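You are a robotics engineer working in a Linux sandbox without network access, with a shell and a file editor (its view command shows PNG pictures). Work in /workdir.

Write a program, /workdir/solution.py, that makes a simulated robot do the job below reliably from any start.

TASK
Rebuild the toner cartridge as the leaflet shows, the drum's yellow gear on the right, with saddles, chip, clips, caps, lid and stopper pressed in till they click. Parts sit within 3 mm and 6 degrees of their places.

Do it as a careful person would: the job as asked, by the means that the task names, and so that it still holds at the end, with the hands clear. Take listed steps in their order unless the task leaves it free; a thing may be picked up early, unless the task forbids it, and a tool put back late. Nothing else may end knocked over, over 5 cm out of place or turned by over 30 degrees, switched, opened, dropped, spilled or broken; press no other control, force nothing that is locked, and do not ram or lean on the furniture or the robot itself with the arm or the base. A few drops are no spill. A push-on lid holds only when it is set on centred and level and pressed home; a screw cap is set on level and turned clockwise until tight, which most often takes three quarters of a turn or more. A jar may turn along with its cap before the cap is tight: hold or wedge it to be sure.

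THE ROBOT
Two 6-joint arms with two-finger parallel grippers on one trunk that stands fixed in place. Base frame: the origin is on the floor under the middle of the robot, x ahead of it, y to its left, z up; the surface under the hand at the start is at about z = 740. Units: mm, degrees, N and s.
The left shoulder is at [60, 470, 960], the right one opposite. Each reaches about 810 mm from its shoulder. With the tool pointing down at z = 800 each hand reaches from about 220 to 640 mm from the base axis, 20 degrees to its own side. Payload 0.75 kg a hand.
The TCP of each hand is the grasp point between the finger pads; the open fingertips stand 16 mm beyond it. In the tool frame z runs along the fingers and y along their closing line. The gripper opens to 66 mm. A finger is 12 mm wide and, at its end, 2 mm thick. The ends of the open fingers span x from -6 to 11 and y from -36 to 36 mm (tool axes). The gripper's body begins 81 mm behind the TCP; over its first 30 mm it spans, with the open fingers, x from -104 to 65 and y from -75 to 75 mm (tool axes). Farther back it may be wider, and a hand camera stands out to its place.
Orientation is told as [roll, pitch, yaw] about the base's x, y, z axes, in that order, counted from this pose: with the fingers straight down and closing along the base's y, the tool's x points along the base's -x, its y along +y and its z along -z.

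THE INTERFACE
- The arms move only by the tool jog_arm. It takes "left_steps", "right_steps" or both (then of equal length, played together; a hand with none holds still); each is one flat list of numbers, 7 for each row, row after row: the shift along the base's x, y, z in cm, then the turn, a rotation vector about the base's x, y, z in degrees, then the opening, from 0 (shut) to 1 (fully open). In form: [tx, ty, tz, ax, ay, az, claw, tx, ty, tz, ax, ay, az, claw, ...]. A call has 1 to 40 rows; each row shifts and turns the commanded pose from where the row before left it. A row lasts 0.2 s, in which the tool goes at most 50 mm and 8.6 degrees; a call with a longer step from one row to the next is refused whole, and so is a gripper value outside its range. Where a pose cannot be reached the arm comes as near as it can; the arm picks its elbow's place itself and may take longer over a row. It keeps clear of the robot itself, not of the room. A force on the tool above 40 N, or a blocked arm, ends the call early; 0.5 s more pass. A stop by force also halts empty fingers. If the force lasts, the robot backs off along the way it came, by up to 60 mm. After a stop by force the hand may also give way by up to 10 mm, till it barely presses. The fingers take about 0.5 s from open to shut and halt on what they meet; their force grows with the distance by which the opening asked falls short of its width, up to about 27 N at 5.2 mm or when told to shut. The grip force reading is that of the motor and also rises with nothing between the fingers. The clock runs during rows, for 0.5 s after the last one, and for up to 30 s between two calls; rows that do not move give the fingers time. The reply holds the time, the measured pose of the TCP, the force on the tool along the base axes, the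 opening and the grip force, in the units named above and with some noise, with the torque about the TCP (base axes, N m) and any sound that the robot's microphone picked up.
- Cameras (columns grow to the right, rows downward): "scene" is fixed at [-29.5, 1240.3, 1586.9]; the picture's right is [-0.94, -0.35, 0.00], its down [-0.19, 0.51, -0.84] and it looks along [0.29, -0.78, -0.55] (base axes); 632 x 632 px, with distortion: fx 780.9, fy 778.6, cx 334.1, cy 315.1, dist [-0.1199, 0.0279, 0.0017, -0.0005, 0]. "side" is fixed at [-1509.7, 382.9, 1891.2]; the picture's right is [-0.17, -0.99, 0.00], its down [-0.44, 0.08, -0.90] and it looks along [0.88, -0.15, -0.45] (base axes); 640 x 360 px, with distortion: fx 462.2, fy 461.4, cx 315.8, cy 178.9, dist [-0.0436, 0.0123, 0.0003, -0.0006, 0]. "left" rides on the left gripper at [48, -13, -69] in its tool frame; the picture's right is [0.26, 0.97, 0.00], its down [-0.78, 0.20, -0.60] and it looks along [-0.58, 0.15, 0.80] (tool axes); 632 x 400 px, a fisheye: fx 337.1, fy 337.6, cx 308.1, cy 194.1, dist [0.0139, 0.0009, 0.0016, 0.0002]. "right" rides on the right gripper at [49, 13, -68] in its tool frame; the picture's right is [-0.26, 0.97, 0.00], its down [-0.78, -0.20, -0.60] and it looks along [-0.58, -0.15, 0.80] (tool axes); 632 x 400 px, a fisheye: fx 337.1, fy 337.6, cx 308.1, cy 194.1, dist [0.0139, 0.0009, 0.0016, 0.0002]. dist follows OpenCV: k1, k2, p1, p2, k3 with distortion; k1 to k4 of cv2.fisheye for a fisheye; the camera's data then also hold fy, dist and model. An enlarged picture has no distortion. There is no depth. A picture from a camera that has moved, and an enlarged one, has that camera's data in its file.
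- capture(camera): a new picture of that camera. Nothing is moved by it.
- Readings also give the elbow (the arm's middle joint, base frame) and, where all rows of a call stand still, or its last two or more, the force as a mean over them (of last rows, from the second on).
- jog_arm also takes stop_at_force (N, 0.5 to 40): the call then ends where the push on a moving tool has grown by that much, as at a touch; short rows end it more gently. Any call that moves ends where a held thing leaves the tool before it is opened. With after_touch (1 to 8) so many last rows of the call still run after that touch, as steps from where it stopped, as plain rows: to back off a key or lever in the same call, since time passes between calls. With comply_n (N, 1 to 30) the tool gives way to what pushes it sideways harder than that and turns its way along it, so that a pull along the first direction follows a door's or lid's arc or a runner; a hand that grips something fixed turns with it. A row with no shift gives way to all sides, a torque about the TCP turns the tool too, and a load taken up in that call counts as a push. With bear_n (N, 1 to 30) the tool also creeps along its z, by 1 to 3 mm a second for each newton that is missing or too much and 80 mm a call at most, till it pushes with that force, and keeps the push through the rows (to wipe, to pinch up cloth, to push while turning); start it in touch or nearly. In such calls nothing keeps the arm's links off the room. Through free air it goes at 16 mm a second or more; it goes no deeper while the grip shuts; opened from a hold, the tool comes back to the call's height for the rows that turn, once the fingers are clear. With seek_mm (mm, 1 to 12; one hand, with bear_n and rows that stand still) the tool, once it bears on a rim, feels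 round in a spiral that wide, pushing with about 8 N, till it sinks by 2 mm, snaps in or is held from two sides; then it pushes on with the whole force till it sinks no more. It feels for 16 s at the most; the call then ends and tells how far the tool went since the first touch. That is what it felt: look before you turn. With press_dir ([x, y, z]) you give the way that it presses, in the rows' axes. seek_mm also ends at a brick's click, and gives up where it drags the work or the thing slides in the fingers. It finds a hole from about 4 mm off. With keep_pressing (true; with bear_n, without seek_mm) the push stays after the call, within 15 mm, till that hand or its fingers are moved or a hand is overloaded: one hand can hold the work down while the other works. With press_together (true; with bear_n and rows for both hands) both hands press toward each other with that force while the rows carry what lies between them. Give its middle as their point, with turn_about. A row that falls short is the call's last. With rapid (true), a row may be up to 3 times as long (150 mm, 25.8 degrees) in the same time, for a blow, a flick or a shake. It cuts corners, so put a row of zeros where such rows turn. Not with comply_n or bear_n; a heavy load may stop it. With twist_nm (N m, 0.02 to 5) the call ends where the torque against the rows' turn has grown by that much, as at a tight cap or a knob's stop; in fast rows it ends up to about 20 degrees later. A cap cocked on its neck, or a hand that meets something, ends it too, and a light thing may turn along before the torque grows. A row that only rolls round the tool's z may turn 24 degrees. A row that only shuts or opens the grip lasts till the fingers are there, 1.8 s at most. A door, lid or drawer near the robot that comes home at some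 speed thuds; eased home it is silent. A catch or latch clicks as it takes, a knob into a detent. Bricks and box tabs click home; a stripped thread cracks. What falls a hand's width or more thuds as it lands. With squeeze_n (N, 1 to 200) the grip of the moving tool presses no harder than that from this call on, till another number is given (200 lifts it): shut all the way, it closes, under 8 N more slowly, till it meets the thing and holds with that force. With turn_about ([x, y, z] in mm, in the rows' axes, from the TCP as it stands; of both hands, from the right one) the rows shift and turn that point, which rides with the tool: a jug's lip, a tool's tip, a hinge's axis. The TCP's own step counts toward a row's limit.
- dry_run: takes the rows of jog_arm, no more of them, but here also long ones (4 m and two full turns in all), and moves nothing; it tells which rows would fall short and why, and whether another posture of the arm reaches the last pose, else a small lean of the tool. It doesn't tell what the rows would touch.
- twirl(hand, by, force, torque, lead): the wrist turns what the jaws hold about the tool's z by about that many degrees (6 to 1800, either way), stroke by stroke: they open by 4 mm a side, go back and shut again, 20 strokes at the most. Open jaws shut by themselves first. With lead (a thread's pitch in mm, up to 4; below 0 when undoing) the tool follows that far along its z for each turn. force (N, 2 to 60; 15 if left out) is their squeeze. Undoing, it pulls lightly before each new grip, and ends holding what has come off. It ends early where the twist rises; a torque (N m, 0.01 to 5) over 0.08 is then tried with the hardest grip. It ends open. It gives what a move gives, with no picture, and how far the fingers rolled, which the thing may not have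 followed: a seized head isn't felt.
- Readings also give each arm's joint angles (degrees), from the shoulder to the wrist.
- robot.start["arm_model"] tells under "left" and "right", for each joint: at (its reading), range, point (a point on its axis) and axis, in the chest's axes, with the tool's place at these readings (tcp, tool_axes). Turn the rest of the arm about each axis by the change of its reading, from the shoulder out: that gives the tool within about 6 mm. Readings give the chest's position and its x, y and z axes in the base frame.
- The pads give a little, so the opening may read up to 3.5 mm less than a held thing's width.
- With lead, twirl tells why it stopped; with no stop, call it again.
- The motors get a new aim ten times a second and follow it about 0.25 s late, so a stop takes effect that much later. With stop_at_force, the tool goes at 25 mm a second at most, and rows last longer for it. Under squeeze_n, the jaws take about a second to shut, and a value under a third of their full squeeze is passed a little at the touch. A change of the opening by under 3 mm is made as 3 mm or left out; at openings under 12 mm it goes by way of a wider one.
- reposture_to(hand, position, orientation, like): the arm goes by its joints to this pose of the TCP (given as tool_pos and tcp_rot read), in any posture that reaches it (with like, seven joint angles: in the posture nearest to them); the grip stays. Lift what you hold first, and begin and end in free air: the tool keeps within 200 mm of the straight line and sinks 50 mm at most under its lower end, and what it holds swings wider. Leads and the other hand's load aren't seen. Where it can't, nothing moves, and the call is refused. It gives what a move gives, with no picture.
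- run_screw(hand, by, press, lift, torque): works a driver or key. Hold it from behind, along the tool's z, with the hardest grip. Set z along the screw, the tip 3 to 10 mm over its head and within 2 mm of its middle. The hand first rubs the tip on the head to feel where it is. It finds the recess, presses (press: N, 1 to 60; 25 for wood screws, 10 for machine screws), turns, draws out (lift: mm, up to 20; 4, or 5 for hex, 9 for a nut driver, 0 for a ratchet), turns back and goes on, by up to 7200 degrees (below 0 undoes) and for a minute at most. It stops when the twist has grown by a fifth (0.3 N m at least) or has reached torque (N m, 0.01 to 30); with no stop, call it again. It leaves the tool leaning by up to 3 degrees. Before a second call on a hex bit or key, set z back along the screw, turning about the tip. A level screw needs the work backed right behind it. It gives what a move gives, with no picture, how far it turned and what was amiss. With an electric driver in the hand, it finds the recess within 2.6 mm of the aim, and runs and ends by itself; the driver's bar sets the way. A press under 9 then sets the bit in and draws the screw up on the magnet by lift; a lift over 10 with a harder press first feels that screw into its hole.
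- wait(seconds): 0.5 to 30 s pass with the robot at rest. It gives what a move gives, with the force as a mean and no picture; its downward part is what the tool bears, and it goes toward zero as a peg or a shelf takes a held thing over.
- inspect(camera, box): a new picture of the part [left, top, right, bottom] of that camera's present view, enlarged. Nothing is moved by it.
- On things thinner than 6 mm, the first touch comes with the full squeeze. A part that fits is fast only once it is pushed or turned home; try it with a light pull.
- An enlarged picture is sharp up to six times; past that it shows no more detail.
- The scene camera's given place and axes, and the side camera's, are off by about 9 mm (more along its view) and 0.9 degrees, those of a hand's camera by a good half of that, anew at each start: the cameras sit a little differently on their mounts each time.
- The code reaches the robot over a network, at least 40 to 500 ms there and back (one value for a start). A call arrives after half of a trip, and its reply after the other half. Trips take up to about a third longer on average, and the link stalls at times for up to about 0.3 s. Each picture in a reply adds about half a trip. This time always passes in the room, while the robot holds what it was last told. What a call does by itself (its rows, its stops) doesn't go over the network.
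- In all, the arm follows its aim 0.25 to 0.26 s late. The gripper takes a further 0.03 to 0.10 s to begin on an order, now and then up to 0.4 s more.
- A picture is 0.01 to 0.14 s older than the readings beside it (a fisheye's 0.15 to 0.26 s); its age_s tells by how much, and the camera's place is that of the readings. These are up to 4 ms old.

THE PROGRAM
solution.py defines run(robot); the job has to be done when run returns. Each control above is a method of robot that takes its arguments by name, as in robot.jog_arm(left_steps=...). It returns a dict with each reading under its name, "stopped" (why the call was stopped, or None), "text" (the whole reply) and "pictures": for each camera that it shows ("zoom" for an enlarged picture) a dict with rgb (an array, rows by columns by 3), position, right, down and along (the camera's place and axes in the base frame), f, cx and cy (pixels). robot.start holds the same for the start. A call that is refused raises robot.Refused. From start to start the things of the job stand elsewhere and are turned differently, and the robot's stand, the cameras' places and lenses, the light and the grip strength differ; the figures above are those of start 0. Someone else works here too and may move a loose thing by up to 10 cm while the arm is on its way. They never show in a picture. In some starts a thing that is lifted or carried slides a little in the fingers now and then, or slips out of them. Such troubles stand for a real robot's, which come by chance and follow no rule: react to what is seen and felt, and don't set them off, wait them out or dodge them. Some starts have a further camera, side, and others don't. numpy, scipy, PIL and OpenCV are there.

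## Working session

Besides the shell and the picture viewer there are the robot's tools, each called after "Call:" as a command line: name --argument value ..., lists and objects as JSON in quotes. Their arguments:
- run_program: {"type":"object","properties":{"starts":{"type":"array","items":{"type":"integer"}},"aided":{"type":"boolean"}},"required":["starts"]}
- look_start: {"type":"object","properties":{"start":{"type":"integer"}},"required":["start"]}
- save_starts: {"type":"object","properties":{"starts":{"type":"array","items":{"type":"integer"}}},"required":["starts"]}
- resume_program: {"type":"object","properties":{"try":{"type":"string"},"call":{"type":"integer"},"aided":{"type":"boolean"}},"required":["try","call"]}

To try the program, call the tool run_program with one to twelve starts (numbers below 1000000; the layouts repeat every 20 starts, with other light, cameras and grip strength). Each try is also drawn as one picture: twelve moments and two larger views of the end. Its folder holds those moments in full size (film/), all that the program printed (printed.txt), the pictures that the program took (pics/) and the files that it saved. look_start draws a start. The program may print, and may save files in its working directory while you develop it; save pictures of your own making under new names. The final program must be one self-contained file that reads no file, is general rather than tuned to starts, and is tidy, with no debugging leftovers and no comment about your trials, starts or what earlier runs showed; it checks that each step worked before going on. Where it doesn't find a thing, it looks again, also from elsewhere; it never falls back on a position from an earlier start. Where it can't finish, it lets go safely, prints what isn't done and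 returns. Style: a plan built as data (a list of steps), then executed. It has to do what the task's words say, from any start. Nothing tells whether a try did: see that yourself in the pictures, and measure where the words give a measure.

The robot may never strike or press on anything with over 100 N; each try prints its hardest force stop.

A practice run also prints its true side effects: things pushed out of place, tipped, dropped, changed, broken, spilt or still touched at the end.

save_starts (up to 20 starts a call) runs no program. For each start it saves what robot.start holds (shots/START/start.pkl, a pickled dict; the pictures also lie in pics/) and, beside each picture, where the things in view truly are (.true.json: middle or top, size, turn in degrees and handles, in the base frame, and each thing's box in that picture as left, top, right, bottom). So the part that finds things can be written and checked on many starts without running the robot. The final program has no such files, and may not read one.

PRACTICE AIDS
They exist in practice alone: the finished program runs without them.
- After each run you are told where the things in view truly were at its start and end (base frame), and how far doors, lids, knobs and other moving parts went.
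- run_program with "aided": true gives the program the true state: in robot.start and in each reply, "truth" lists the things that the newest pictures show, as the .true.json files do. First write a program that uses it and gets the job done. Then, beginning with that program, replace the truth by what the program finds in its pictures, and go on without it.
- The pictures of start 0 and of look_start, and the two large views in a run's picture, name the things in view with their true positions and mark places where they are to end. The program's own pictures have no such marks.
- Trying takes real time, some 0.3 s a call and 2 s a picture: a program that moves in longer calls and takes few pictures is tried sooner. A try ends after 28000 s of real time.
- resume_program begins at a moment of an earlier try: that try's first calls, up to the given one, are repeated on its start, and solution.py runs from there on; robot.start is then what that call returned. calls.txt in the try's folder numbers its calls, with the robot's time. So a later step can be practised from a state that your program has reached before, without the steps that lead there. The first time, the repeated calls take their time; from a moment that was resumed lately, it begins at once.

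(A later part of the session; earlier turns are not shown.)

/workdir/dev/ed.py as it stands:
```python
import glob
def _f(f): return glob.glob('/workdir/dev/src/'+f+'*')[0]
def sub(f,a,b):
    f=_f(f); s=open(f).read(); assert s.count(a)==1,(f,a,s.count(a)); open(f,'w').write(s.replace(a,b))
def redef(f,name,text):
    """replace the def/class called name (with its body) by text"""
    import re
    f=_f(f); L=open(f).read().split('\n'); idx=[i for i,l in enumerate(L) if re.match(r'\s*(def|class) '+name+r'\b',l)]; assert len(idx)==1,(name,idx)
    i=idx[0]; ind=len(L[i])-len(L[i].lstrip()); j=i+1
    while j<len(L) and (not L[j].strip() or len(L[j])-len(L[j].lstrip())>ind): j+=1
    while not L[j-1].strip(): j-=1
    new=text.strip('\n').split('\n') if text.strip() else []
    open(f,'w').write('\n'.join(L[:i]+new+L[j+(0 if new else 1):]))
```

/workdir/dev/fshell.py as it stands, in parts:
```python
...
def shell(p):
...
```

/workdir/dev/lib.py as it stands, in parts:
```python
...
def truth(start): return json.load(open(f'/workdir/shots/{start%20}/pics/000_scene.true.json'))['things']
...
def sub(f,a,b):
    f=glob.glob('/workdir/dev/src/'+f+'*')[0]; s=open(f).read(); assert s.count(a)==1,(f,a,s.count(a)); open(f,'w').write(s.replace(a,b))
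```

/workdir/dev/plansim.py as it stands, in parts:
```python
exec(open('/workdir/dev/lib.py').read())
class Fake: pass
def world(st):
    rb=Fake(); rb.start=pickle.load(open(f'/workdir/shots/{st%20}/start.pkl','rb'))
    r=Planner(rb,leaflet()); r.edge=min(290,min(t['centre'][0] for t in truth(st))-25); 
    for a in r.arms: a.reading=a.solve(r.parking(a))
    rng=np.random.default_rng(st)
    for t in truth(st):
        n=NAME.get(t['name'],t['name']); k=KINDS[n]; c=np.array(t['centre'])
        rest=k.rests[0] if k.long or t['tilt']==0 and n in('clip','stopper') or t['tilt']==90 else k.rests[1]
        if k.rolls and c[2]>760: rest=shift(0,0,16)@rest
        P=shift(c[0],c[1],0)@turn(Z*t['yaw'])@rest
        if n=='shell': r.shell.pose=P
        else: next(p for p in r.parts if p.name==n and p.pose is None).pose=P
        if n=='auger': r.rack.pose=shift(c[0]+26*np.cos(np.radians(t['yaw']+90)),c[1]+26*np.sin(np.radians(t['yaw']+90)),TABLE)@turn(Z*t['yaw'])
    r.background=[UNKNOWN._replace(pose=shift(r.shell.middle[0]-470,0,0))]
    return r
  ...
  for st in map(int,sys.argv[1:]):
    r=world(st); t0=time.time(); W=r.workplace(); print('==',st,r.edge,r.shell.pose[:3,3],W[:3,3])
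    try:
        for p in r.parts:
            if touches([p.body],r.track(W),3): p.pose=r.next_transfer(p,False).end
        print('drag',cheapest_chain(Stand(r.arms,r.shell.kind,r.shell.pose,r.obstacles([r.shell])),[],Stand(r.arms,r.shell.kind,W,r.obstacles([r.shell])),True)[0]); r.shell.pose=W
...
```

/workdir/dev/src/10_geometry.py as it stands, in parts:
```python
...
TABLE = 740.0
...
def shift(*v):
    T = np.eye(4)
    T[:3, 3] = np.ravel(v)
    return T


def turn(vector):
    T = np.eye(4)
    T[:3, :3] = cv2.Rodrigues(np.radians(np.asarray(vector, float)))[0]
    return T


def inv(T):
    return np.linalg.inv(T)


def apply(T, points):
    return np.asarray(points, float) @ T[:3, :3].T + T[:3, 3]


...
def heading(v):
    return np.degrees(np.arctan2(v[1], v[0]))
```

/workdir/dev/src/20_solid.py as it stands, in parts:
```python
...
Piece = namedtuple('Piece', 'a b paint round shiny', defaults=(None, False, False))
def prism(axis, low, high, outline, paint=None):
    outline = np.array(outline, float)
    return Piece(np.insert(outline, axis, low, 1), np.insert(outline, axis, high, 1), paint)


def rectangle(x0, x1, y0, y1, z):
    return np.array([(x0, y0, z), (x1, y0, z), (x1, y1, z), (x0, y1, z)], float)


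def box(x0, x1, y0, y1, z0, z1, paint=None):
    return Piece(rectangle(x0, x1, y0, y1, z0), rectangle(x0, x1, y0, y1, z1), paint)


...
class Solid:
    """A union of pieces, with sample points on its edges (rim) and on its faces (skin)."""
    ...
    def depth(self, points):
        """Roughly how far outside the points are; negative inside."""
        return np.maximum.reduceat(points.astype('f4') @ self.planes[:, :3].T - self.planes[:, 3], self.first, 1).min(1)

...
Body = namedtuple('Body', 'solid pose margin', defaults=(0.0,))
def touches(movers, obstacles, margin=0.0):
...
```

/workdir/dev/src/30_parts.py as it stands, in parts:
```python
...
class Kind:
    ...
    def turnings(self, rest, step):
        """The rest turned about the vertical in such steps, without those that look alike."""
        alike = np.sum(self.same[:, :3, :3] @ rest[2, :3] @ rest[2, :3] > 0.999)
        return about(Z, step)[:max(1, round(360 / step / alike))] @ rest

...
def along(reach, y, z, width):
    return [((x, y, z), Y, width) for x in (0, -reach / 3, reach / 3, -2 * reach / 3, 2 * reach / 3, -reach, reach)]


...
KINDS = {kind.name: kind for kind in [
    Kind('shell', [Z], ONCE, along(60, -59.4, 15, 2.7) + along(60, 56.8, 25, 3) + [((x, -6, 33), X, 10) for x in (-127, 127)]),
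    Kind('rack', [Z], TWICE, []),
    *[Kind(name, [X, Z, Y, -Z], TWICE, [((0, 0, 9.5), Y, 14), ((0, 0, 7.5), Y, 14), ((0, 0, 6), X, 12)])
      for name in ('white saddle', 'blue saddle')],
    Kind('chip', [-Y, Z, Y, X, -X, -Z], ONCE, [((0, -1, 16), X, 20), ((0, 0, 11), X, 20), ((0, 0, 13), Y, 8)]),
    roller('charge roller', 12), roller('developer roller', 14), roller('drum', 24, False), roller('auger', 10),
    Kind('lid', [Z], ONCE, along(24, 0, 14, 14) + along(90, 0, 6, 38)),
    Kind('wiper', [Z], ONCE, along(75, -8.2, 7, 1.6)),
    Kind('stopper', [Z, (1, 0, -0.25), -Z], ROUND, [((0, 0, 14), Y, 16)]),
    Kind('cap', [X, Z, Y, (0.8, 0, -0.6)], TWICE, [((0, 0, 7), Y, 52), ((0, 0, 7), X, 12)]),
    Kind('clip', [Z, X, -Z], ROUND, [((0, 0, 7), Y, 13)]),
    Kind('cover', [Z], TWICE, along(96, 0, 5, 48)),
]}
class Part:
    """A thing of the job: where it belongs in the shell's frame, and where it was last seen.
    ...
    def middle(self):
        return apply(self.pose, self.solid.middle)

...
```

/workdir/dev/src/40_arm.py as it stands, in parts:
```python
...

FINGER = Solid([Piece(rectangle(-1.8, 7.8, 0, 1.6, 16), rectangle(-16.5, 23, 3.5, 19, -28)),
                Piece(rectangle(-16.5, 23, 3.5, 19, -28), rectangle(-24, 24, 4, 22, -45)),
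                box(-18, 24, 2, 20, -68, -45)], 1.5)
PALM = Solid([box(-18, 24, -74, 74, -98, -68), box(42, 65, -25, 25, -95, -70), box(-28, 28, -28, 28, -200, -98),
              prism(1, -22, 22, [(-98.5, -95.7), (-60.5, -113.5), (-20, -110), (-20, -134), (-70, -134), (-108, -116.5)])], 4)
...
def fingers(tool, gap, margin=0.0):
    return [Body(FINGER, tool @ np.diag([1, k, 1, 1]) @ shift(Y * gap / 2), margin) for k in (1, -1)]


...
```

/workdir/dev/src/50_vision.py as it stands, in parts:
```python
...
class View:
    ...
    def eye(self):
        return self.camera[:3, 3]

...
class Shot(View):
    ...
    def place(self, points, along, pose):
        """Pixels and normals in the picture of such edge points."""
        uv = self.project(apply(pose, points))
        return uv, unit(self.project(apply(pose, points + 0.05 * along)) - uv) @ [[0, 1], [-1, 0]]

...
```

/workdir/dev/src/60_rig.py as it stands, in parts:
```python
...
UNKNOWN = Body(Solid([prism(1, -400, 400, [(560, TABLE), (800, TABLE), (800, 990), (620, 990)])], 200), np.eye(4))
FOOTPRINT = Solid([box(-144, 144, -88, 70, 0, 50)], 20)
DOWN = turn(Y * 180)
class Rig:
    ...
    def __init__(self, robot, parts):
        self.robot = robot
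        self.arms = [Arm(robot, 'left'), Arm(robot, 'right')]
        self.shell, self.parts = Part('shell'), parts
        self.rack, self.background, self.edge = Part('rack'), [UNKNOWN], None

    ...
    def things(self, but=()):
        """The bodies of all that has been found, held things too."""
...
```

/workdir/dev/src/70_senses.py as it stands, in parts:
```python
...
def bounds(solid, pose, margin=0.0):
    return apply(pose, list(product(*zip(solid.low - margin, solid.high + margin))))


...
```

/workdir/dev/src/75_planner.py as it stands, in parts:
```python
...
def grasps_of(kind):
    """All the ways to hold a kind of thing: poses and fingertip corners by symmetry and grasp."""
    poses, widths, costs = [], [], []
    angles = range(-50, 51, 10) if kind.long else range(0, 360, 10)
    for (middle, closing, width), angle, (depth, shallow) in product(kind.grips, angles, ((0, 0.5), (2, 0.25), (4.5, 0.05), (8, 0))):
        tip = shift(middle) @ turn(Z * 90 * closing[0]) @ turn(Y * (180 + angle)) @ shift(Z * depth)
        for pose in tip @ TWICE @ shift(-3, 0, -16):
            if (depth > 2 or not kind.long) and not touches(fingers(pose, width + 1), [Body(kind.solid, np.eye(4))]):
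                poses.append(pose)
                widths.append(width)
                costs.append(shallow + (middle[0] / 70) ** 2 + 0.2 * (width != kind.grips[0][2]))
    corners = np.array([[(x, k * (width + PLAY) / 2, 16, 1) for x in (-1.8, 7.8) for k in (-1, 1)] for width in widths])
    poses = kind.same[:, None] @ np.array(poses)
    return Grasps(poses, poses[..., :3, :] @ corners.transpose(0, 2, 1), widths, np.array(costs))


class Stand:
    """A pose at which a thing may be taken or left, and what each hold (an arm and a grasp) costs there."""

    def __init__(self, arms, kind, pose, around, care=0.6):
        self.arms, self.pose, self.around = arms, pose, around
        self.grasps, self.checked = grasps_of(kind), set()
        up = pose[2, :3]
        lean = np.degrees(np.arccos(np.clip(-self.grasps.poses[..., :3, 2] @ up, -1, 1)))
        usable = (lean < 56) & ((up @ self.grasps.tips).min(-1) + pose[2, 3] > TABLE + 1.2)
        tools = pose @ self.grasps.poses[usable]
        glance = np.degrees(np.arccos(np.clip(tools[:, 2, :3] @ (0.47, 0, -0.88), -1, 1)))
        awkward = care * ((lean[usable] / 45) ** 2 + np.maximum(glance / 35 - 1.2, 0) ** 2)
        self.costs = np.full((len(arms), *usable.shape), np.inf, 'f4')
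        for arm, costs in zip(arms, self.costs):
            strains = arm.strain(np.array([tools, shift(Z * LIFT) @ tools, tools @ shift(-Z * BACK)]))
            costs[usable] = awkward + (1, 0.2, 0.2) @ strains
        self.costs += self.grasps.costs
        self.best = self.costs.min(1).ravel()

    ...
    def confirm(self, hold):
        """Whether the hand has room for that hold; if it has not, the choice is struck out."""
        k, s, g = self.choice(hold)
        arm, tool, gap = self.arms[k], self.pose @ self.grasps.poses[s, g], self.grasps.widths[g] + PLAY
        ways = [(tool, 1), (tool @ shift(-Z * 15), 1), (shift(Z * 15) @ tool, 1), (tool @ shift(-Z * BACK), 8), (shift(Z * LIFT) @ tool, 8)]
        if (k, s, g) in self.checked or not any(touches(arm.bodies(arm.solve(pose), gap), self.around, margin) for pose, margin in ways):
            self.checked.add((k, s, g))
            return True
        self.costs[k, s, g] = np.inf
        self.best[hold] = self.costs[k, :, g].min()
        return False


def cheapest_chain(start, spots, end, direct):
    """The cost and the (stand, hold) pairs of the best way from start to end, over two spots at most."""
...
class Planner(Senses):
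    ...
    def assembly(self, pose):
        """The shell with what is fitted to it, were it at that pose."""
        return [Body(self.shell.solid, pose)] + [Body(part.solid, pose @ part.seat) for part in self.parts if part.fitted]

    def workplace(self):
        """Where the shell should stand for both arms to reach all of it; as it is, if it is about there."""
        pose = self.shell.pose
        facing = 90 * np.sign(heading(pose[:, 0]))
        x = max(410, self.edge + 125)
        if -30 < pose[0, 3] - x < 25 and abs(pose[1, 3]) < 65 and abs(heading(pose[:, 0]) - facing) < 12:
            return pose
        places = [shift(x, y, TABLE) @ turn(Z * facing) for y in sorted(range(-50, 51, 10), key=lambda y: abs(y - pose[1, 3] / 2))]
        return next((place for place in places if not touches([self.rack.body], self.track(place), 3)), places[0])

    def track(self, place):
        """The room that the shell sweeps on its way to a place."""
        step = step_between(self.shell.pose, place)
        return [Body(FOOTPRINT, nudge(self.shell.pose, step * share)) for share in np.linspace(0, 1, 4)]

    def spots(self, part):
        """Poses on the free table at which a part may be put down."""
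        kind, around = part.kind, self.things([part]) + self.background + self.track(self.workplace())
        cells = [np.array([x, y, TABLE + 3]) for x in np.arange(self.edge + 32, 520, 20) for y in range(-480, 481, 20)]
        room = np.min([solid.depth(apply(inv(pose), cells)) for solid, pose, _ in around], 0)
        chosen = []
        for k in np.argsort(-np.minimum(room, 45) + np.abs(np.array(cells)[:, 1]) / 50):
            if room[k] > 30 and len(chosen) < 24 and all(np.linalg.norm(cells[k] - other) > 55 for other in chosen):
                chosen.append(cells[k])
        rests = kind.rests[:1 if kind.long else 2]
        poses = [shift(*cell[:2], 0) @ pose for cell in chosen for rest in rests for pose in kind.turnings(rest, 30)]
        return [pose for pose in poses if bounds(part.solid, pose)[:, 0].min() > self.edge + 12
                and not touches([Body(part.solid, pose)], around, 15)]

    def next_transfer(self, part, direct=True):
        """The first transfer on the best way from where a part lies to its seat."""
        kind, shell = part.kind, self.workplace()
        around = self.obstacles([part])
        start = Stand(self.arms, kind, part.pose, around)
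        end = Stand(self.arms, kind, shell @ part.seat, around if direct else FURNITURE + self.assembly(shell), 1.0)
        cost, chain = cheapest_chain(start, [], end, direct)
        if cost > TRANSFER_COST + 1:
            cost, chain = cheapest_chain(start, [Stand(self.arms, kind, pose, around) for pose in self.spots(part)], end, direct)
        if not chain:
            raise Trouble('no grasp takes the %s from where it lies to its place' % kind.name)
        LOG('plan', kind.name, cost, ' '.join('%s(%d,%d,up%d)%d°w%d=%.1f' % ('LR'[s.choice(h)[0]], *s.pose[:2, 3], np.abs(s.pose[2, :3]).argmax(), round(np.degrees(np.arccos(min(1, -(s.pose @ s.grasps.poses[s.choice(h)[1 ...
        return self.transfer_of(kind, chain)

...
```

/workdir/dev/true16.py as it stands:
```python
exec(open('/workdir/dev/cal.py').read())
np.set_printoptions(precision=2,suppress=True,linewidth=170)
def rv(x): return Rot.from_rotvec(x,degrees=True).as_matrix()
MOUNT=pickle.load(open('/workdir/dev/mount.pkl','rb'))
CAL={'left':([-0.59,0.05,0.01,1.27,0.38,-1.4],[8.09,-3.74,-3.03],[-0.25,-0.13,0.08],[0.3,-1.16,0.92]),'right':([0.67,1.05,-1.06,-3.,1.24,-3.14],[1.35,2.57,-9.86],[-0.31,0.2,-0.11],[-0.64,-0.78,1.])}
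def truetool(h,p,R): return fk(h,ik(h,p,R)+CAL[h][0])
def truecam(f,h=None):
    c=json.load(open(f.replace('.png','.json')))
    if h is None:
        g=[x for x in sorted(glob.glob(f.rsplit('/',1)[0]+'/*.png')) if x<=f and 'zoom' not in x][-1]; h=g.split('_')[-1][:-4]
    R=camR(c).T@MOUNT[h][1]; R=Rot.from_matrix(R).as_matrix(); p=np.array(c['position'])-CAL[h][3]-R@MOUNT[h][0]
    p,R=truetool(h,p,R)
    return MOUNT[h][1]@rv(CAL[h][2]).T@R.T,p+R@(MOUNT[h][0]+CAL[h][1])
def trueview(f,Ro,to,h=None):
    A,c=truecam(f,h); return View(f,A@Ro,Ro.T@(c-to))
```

```bash
cd /workdir; export OMP_NUM_THREADS=1 OPENBLAS_NUM_THREADS=1; python3 - <<'E'
exec(open('/workdir/dev/ed.py').read())
sub('40','''FINGER = Solid([Piece(rectangle(-1.8, 7.8, 0, 1.6, 16), rectangle(-16.5, 23, 3.5, 19, -28)),
''','''FINGER = Solid([Piece(rectangle(-1.8, 7.8, 0, 1.6, 16),
                      np.array([(-16.5, 3.5, -28), (23, 3.5, -28), (17.5, 19, -28), (-11.5, 19, -28)])),
''')
exec(open('/workdir/dev/lib.py').read())
S=KINDS['shell'].solid
def clr(tool,gap): return min(S.depth(apply(b.pose,FINGER.probes)).min() for b in fingers(tool,gap))
def palm(tool): 
    p=apply(tool,PALM.probes); return min(S.depth(p).min(),p[:,2].min())
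for lean in (20,30,35,40,45):
  for flip in (0,180):
    out=[]
    for dx,z in ((0,9.5),(-2,9.5),(0,11),(-2,11)):
        T=shift(108+dx,-27.95,4+z)@turn(Y*(180-lean))@turn(Z*flip)@shift(-3,0,-16)
        out.append('/'.join('%.1f'%clr(T,g) for g in (14,16,18)))
    print(lean,flip,'palm %.0f'%palm(T),' | '.join(out))
E
ls runs/018*/ | head -5; ls runs | tail -30 | tr '\n' ' '; cat dev/fhand.py | head -30 | cut -c1-200
```

```text
20 0 palm 43 -0.1/-0.6/-0.9 | -0.1/-0.6/-0.7 | 0.9/0.1/-0.9 | 0.9/0.1/-0.7
20 180 palm 48 -0.1/-0.6/-0.9 | -0.1/-0.6/-0.7 | 0.9/0.1/-0.9 | 0.9/0.1/-0.7
30 0 palm 26 0.3/-0.4/-0.5 | 0.3/-0.0/-0.4 | 1.1/0.1/-0.5 | 1.1/0.6/-0.4
30 180 palm 29 0.3/-0.4/-0.5 | 0.3/-0.0/-0.4 | 1.1/0.1/-0.5 | 1.1/0.6/-0.4
35 0 palm 23 0.3/-0.4/-0.4 | 1.4/0.6/0.1 | 1.1/0.6/-0.4 | 1.4/0.6/0.1
35 180 palm 26 0.3/-0.4/-0.4 | 1.4/0.6/0.1 | 1.1/0.6/-0.4 | 1.4/0.6/0.1
40 0 palm 19 0.7/0.6/-0.4 | 1.4/1.2/0.8 | 0.9/0.6/-0.4 | 1.6/1.2/0.8
40 180 palm 14 0.7/0.6/-0.4 | 1.4/1.2/0.8 | 0.9/0.6/-0.4 | 1.6/1.2/0.8
45 0 palm 10 1.1/0.6/0.3 | 1.1/1.1/0.8 | 1.6/0.6/0.3 | 2.3/1.8/0.8
45 180 palm 8 1.1/0.6/0.3 | 1.1/1.1/0.8 | 1.6/0.6/0.3 | 2.3/1.8/0.8
calls.txt
film
film.png
index.json
pics
005_start0 006_start0 007_start16 008_start16 009_start16 010_start16 011_start16 011_start3 011_start5 012_start16 012_start3 012_start5 013_start16 014_start16 015_start16 016_start16 017_start16 018_start16 019_start16 020_start20 020_start22 020_start23 020_start27 020_start30 020_start31 020_start34 020_start38 021_start22 021_start34 021_start38 exec(open('/workdir/dev/true16.py').read())
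import re
def hand(p):
    y=p['gap']/2
    fing=[loft([(7.3,y,16),(-2.3,y,16),(-2.3,y+1.6,16),(7.3,y+1.6,16)],[(24,y+3.5,-28),(-17,y+3.5,-28),(-15,y+19,-28),(20,y+19,-28)]),
      loft([(24,y+3.5,-28),(-17,y+3.5,-28),(-15,y+19,-28),(20,y+19,-28)],[(24,y+4,-45),(-24,y+4,-45),(-24,y+22,-45),(24,y+22,-45)]),box(-18,24,y+2,y+20,-68,-45)]
    return mirrored(fing,1)+[box(-18,24,-74,74,-98,-66),box(42,65,3,25,-88,-66),prism(1,-22,22,[(-98.5,-95.7),(-60.5,-113.5),(-70,-134),(-108,-116.5)]),box(-22,28,-25,25,-165,-98)]
log=open('runs/010_start16/log.txt').read(); P=[eval(x) for x in re.findall(r'right_tool_pos: (.*)',log)]; Q=[eval(x) for x in re.findall(r'right_tcp_rot: (.*)',log)]; G=[eval(x) for x in re.findall(r
views=[]
for f,p,q,g in zip(tagged('010','far'),P,Q,G):
    t,R=truetool('right',np.array(p),rpy2R(q)); v=trueview(f,R,t,'left'); v.extra={'gap':g}; views.append(v)
overlay([views[k] for k in(0,1,2,3,4,5)],hand,{},gamma=0.5,up=1,pitch=1.5)
```

```bash
cd /workdir; export OMP_NUM_THREADS=1 OPENBLAS_NUM_THREADS=1; python3 - <<'E'
exec(open('/workdir/dev/ed.py').read())
sub('30',"[((0, 0, 9.5), Y, 14), ((0, 0, 7.5), Y, 14), ((0, 0, 6), X, 12)]","[((2, 0, 9.5), Y, 14), ((0, 0, 8), Y, 14), ((0, 0, 6), X, 12)]")
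sub('75',"angles = range(-50, 51, 10) if kind.long else range(0, 360, 10)","angles = 7.5 * (np.arange(-6, 7) if kind.long else np.arange(48))")
sub('75',"def __init__(self, arms, kind, pose, around, care=0.6):\n        self.arms, self.pose, self.around = arms, pose, around","def __init__(self, arms, kind, pose, around, tight=False):\n        self.arms, self.pose, self.around, self.tight = arms, pose, around, tight")
sub('75',"awkward = care * (","awkward = (1.0 if tight else 0.6) * (")
sub('75','''        arm, tool, gap = self.arms[k], self.pose @ self.grasps.poses[s, g], self.grasps.widths[g] + PLAY
        ways = [(tool, 1), (tool @ shift(-Z * 15), 1), (shift(Z * 15) @ tool, 1), (tool @ shift(-Z * BACK), 8), (shift(Z * LIFT) @ tool, 8)]
''','''        play, near = (2, 0.3) if self.tight else (PLAY, 1)
        arm, tool, gap = self.arms[k], self.pose @ self.grasps.poses[s, g], self.grasps.widths[g] + play
        ways = [(tool, near), (tool @ shift(-Z * 12), near), (shift(Z * 12) @ tool, near),
                (tool @ shift(-Z * BACK), 8), (shift(Z * LIFT) @ tool, 8)]
''')
sub('75',"self.assembly(shell), 1.0)","self.assembly(shell), tight=True)")
sub('75',"start = Stand(self.arms, kind, part.pose, around)","start = Stand(self.arms, kind, part.pose, around, tight=touches([part.body], [Body(FOOTPRINT, self.shell.pose)], -20))")
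E
python3 dev/plansim.py 0 2>&1 | cut -c1-200
```

```text
== 0 246.0 [540.39  75.67 740.  ] [410.  40. 740.]
plan chip 6.39 L(415,140,up1)0°w20=0.2 L(418,251,up1)0°w20=0.2 L(418,251,up1)45°w20=1.7 L(277,240,up2)45°w20=1.1 L(277,240,up2)0°w20=0.1 L(340,109,up2)0°w20=0.1
plan white saddle 5.52 L(340,178,up0)0°w14=0.1 L(518,472,up0)0°w14=0.1 L(518,472,up0)52°w14=2.3 L(382,148,up2)38°w14=1.6
plan blue saddle 5.39 L(403,65,up0)0°w14=0.1 L(271,176,up0)0°w14=0.1 L(271,176,up0)45°w14=1.8 L(382,-68,up2)45°w14=2.0
plan stopper 1.78 R(363,7,up2)7°w16=0.1 R(518,-460,up2)7°w16=0.1 R(518,-460,up2)7°w16=0.1 R(448,-45,up2)7°w16=0.1
plan clip 1.78 L(405,7,up2)8°w13=0.1 L(278,240,up2)7°w13=0.1 L(278,240,up2)7°w13=0.1 L(361,152,up2)7°w13=0.1
drag 0.047152873
plan chip 6.47 L(418,251,up1)0°w20=0.2 L(343,229,up1)0°w20=0.2 L(343,229,up1)45°w20=1.7 L(337,220,up2)45°w20=1.1 L(337,220,up2)0°w20=0.1 L(340,109,up2)0°w20=0.1
plan chip 4.47 L(343,229,up1)45°w20=1.7 L(337,220,up2)45°w20=1.1 L(337,220,up2)0°w20=0.1 L(340,109,up2)0°w20=0.1
plan chip 0.1 L(337,220,up2)0°w20=0.1 L(340,109,up2)0°w20=0.1
plan white saddle 3.92 L(518,472,up0)52°w14=2.3 L(382,148,up2)38°w14=1.6
plan blue saddle 3.79 L(271,176,up0)45°w14=1.8 L(382,-68,up2)45°w14=2.0
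plan charge roller 0.03 L(326,401,up2)10°w12=0.0 L(382,40,up2)0°w12=0.0
plan developer roller 0.01 L(425,369,up2)0°w14=0.0 L(414,40,up2)0°w14=0.0
plan drum 0.38 L(577,350,up2)10°w24=0.1 L(393,40,up2)20°w24=0.3
plan auger 0.17 L(375,385,up2)8°w10=0.1 L(449,40,up2)8°w10=0.1
plan lid 3.89 R(494,-241,up2)0°w38=1.0 R(448,40,up2)0°w38=2.9
plan wiper 0.48 R(336,-225,up2)0°w1=0.2 R(361,40,up2)0°w1=0.3
plan stopper 0.15 R(518,-460,up2)7°w16=0.1 R(448,-45,up2)7°w16=0.1
plan cap 4.92 L(296,88,up0)0°w52=0.1 L(369,235,up0)0°w52=0.1 L(369,235,up0)38°w52=1.0 L(401,167,up2)52°w52=2.3
plan cap 3.32 L(369,235,up0)38°w52=1.0 L(401,167,up2)52°w52=2.3
plan cap 4.97 R(284,12,up0)0°w52=0.1 R(438,-249,up0)0°w52=0.1 R(438,-249,up0)38°w52=1.0 R(401,-87,up2)52°w52=2.4
plan cap 3.37 R(438,-249,up0)38°w52=1.0 R(401,-87,up2)52°w52=2.4
plan clip 0.14 L(278,240,up2)7°w13=0.1 L(361,152,up2)7°w13=0.1
plan clip 0.1 R(271,-43,up2)0°w13=0.1 R(361,-72,up2)0°w13=0.1
TROUBLE no grasp takes the cover from where it lies to its place
time 11.505617618560791
```

```bash
cd /workdir; export OMP_NUM_THREADS=1 OPENBLAS_NUM_THREADS=1; python3 - <<'E'
exec(open('/workdir/dev/ed.py').read())
sub('30',"along(24, 0, 14, 14) + along(90, 0, 6, 38)","along(21, 0, 17.5, 14) + along(90, 0, 7.5, 38)")
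sub('30',"along(96, 0, 5, 48)","along(96, 0, 8, 48)")
sub('30',"along(75, -8.2, 7, 1.6)","along(75, -8.2, 9.5, 1.6)")
sub('30',"[((0, 0, 14), Y, 16)]","[((0, 0, 16), Y, 16)]")
sub('75',"touches(fingers(pose, width + 1), [Body","touches(fingers(pose @ shift(Z * 1.2), width + 1), [Body")
sub('75',"            cost, chain = cheapest_chain(start, [Stand(self.arms, kind, pose, around) for pose in self.spots(part)], end, direct)\n","""            spots = [Stand(self.arms, kind, pose, around, detour=sum(np.linalg.norm((pose - s.pose)[:2, 3]) for s in (start, end)))
                     for pose in self.spots(part)]
            cost, chain = cheapest_chain(start, spots, end, direct)
""")
sub('75',"tight=False):","tight=False, detour=0.0):")
sub('75',"self.costs += self.grasps.costs","self.costs += self.grasps.costs + detour / 2000")
E
(python3 dev/plansim.py 0 1 2 3 4 5 6 7 8 9 > dev/ps1.txt 2>&1 &  python3 dev/plansim.py 10 11 12 13 14 15 16 17 18 19 > dev/ps2.txt 2>&1; wait); cat dev/ps1.txt dev/ps2.txt | awk '/^==/{printf "\n%s edge %s: ",$2,$3;n=0} /^plan/{n++} /TROUBLE|Error/{printf "%s ",$0} /^drag/{printf "[aside %d drag %.1f] ",n,$2} /^time/{printf "transfers %d time %d",n,$2}'; echo; cat dev/ps1.txt dev/ps2.txt | grep -E "plan (lid|cover|wiper|drum|auger|charge|devel)" | awk '{c=($3=="roller")?$4:$3; if(c>1.3) print}' | cut -c1-160
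```

```text
0 edge 246.0: [aside 5 drag 0.0] TROUBLE no grasp takes the cover from where it lies to its place transfers 25 time 16
1 edge 190.0: [aside 5 drag 0.2] transfers 21 time 9
2 edge 286.0: [aside 9 drag 0.0] transfers 25 time 9
3 edge 289.0: [aside 7 drag 0.6] TROUBLE no grasp takes the cover from where it lies to its place transfers 22 time 6
4 edge 290: TROUBLE no grasp takes the white saddle from where it lies to its place transfers 1 time 1
5 edge 246.0: [aside 5 drag 0.0] transfers 22 time 8
6 edge 249.0: [aside 7 drag 0.0] transfers 22 time 6
7 edge 243.0: [aside 7 drag 0.0] TROUBLE no grasp takes the wiper from where it lies to its place transfers 17 time 12
8 edge 274.0: [aside 6 drag 0.4] transfers 22 time 7
9 edge 260.0: [aside 4 drag 0.8] transfers 21 time 7
10 edge 247.0: [aside 3 drag 0.4] TROUBLE no grasp takes the blue saddle from where it lies to its place transfers 7 time 9
11 edge 261.0: [aside 7 drag 0.4] TROUBLE no grasp takes the cover from where it lies to its place transfers 23 time 7
12 edge 285.0: TROUBLE no grasp takes the white saddle from where it lies to its place transfers 1 time 1
13 edge 258.0: [aside 5 drag 0.2] TROUBLE no grasp takes the drum from where it lies to its place transfers 11 time 11
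14 edge 290: [aside 6 drag 0.6] transfers 22 time 8
15 edge 264.0: [aside 6 drag 0.3] transfers 23 time 9
16 edge 233.0: [aside 2 drag 0.0] TROUBLE no grasp takes the lid from where it lies to its place transfers 12 time 7
17 edge 255.0: [aside 7 drag 0.0] TROUBLE no grasp takes the cover from where it lies to its place transfers 25 time 16
18 edge 290: [aside 5 drag 1.7] TROUBLE no grasp takes the white saddle from where it lies to its place transfers 6 time 3
19 edge 264.0: [aside 6 drag 0.0] TROUBLE no grasp takes the cover from where it lies to its place transfers 20 time 7
plan charge roller 2.65 L(437,168,up2)0°w12=0.1 L(378,300,up2)0°w12=0.3 L(378,300,up2)0°w12=0.4 L(383,-50,up2)20°w12=0.5
plan auger 4.84 L(489,174,up2)0°w10=0.1 L(498,420,up2)0°w10=0.4 L(498,420,up2)8°w10=1.0 L(450,-50,up2)8°w10=1.9
plan drum 4.08 L(635,256,up2)21°w24=0.7 L(378,300,up2)8°w24=0.9 L(378,300,up2)0°w24=0.4 L(394,-50,up2)20°w24=0.5
plan auger 2.52 L(498,420,up2)8°w10=0.6 L(450,-50,up2)8°w10=1.9
plan developer roller 2.43 L(475,264,up2)0°w14=0.1 L(458,440,up2)0°w14=0.4 L(458,440,up2)8°w14=0.4 L(414,-10,up2)12°w14=0.1
plan auger 3.12 L(423,261,up2)0°w10=0.1 L(398,480,up2)0°w10=0.4 L(398,480,up2)8°w10=0.7 L(449,-9,up2)8°w10=0.5
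plan cover 2.34 R(542,-319,up2)23°w48=1.1 R(401,-10,up2)23°w48=1.2
plan drum 2.44 L(494,189,up2)0°w24=0.0 L(441,420,up2)0°w24=0.4 L(441,420,up2)15°w24=0.4 L(393,-50,up2)18°w24=0.2
plan auger 2.45 L(403,240,up2)8°w10=0.6 L(449,-50,up2)8°w10=1.8
plan lid 2.49 R(417,-246,up2)0°w14=0.1 R(435,-280,up2)0°w14=0.2 R(435,-280,up2)15°w14=0.3 R(448,20,up2)15°w14=0.4
plan drum 3.34 L(646,413,up2)23°w24=0.5 L(515,120,up2)23°w24=0.7 L(515,120,up2)10°w24=0.3 L(393,20,up2)20°w24=0.3
plan cover 1.82 R(650,-392,up2)8°w48=0.9 R(401,-20,up2)8°w48=0.9
plan cover 2.0 R(629,-349,up2)15°w48=1.0 R(406,10,up2)15°w48=1.0
plan wiper 2.26 R(405,-197,up2)0°w1=0.1 R(511,-300,up2)0°w1=0.3 R(511,-300,up2)7°w1=0.3 R(361,19,up2)7°w1=0.1
plan cover 1.83 R(614,-369,up2)8°w48=0.9 R(401,20,up2)8°w48=0.9
plan lid 2.69 R(454,-240,up2)0°w14=0.1 R(507,-260,up2)0°w14=0.2 R(507,-260,up2)22°w14=0.5 R(448,40,up2)22°w14=0.5
plan drum 3.55 L(581,382,up2)8°w24=0.6 L(347,360,up2)8°w24=0.8 L(347,360,up2)10°w24=0.4 L(393,40,up2)20°w24=0.3
```

```bash
cd /workdir; export OMP_NUM_THREADS=1 OPENBLAS_NUM_THREADS=1; python3 - <<'E'
exec(open('/workdir/dev/ed.py').read())
sub('60',"FOOTPRINT = Solid([box(-144, 144, -88, 70, 0, 50)], 20)","FOOTPRINT = Solid([box(-132, 132, -61, 58.5, 0, 47), box(-86, -54, -77, -61, 0, 47)], 20)")
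sub('75',"[Body(FOOTPRINT, self.shell.pose)], -20)","[Body(FOOTPRINT, self.shell.pose)])")
redef('75','workplace','''
    def workplace(self):
        """Where the shell should stand for both arms to reach all of it; as it is, if that is nearly as good."""
        def cost(place):
            track = self.track(place)
            ends = [self.rack, *(part for part in self.parts if part.kind.long and not part.fitted)]
            return (((place[0, 3] - max(405, self.edge + 125)) / 25) ** 2 + (place[1, 3] / 50) ** 2
                    + sum(20 if part is self.rack else 4 for part in ends if touches([part.body], track, 8)))

        pose = self.shell.pose
        facing = 90 * np.sign(heading(pose[:, 0]))
        best = min((shift(x, y, TABLE) @ turn(Z * facing) for x in range(400, 451, 10) if x > self.edge + 100
                    for y in range(-110, 111, 10)), key=cost)
        return pose if cost(pose) + ((heading(pose[:, 0]) - facing) / 10) ** 2 < cost(best) + 2 else best
''')
redef('75','spots','''
    def spots(self, part):
        """Poses on the free table at which a part may be put down."""
        kind, around = part.kind, self.things([part]) + self.background + self.track(self.place)
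        cells = np.array([(x, y, TABLE + 3) for x in np.arange(self.edge + 28, 600, 15) for y in range(-480, 481, 15)
                          if np.hypot(x - 60, abs(y) - 470) < 680])
        room = np.min([solid.depth(apply(inv(pose), cells)) for solid, pose, _ in around], 0)
        chosen = []
        for k in np.argsort(-np.minimum(room, 40) + np.abs(cells[:, 1]) / 20):
            if room[k] > 28 and len(chosen) < 30 and all(np.linalg.norm(cells[k] - other) > 50 for other in chosen):
                chosen.append(cells[k])
        rests = kind.rests[:1 if kind.long else 2]
        poses = [shift(*cell[:2], 0) @ pose for cell in chosen for rest in rests for pose in kind.turnings(rest, 22.5)]
        return [pose for pose in poses if bounds(part.solid, pose)[:, 0].min() > self.edge + 10
                and not touches([Body(part.solid, pose)], around, 15)]
''')
sub('75',"kind, shell = part.kind, self.workplace()","kind, shell = part.kind, self.place")
sub('60',"self.rack, self.background, self.edge = Part('rack'), [UNKNOWN], None","self.rack, self.background = Part('rack'), [UNKNOWN]\n        self.edge = self.place = None")
s=open('dev/plansim.py').read()
s=s.replace("r.background=[UNKNOWN._replace(pose=shift(r.shell.middle[0]-470,0,0))]","x=max(r.shell.middle[0]+105,660); y=r.shell.middle[1]; r.background=[Body(Solid([prism(1,y-200,y+200,[(x-10,TABLE),(900,TABLE),(900,990),(x+40,990)])],200),np.eye(4))]")
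s=s.replace("W=r.workplace();","W=r.place=r.workplace();").replace("r.track(W),3)","r.track(W),8)").replace("min(290,min(t['centre'][0] for t in truth(st))-25)","min(295,min(t['centre'][0] for t in truth(st))-15)")
open('dev/plansim.py','w').write(s)
E
cat > dev/psall.sh <<'E'
(python3 dev/plansim.py 0 1 2 3 4 5 6 7 8 9 > dev/ps1.txt 2>&1 &  python3 dev/plansim.py 10 11 12 13 14 15 16 17 18 19 > dev/ps2.txt 2>&1; wait); cat dev/ps1.txt dev/ps2.txt | awk '/^==/{printf "\n%s: ",$0;n=0} /^plan/{n++} /TROUBLE|Error/{printf "%s ",$0} /^drag/{printf "[aside %d drag %.1f] ",n,$2} /^time/{printf "transfers %d time %d",n,$2}' | tr -s ' '; echo; cat dev/ps1.txt dev/ps2.txt | grep -E "^==|plan (lid|cover|wiper|drum|auger|charge|devel)" | awk '/^==/{s=$2;next}{c=($3=="roller")?$4:$3; if(c>1.6) print s,$0}' | cut -c1-160
E
bash dev/psall.sh
```

```text
== 0 256.0 [540.39 75.67 740. ] [400. 30. 740.]: [aside 5 drag 0.0] transfers 23 time 19
== 1 200.0 [507.4 -9.84 740. ] [400. 0. 740.]: [aside 5 drag 0.2] transfers 21 time 15
== 2 295 [ 547.99 -139.75 740. ] [420. -90. 740.]: [aside 6 drag 0.0] TROUBLE no grasp takes the auger from where it lies to its place transfers 12 time 13
== 3 295 [540.39 5.49 740. ] [420. 0. 740.]: [aside 6 drag 0.6] transfers 23 time 15
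== 4 295 [557.4 -11. 740. ] [420. 0. 740.]: [aside 7 drag 0.7] transfers 25 time 20
== 5 256.0 [473.35 -23.02 740. ] [400. -10. 740.]: [aside 2 drag 0.0] transfers 19 time 12
== 6 259.0 [ 529.38 -104.34 740. ] [400. -70. 740.]: [aside 6 drag 0.0] TROUBLE no grasp takes the auger from where it lies to its place transfers 13 time 14
== 7 253.0 [503.4 40. 740. ] [400. 30. 740.]: [aside 6 drag 0.0] transfers 24 time 19
== 8 284.0 [562.23 -37.79 740. ] [410. -10. 740.]: [aside 3 drag 0.4] transfers 22 time 17
== 9 270.0 [563.36 -22.18 740. ] [400. 0. 740.]: [aside 4 drag 0.8] transfers 22 time 15
== 10 257.0 [502.01 48.75 740. ] [400. 10. 740.]: [aside 4 drag 0.4] TROUBLE no grasp takes the drum from where it lies to its place transfers 12 time 21
== 11 271.0 [552.4 37.84 740. ] [400. 10. 740.]: [aside 5 drag 0.4] transfers 23 time 16
== 12 295 [529.26 -67.37 740. ] [420. 0. 740.]: [aside 5 drag 0.0] transfers 21 time 12
== 13 268.0 [510.4 -24.16 740. ] [400. 0. 740.]: [aside 4 drag 0.2] transfers 22 time 16
== 14 295 [567.83 22.21 740. ] [420. 0. 740.]: [aside 6 drag 0.6] transfers 21 time 13
== 15 274.0 [541.19 33.95 740. ] [400. 20. 740.]: [aside 6 drag 0.3] transfers 21 time 15
== 16 243.0 [461.4 19.84 740. ] [400. 0. 740.]: [aside 1 drag 0.0] transfers 20 time 15
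== 17 265.0 [507.4 72. 740. ] [400. 40. 740.]: [aside 5 drag 0.0] transfers 23 time 17
== 18 295 [568.67 -11.15 740. ] [420. 0. 740.]: [aside 5 drag 1.7] TROUBLE no grasp takes the drum from where it lies to its place transfers 12 time 16
== 19 274.0 [539.4 81.16 740. ] [400. 0. 740.]: [aside 5 drag 0.0] transfers 22 time 13
2 plan drum 1.99 L(635,256,up2)10°w24=0.6 L(403,-90,up2)20°w24=1.4
3 plan cover 5.54 R(693,-427,up2)23°w48=3.3 R(411,0,up2)23°w48=2.2
15 plan wiper 2.16 R(405,-197,up2)0°w1=0.1 R(306,-255,up2)0°w1=0.3 R(306,-255,up2)7°w1=0.3 R(351,19,up2)7°w1=0.1
```

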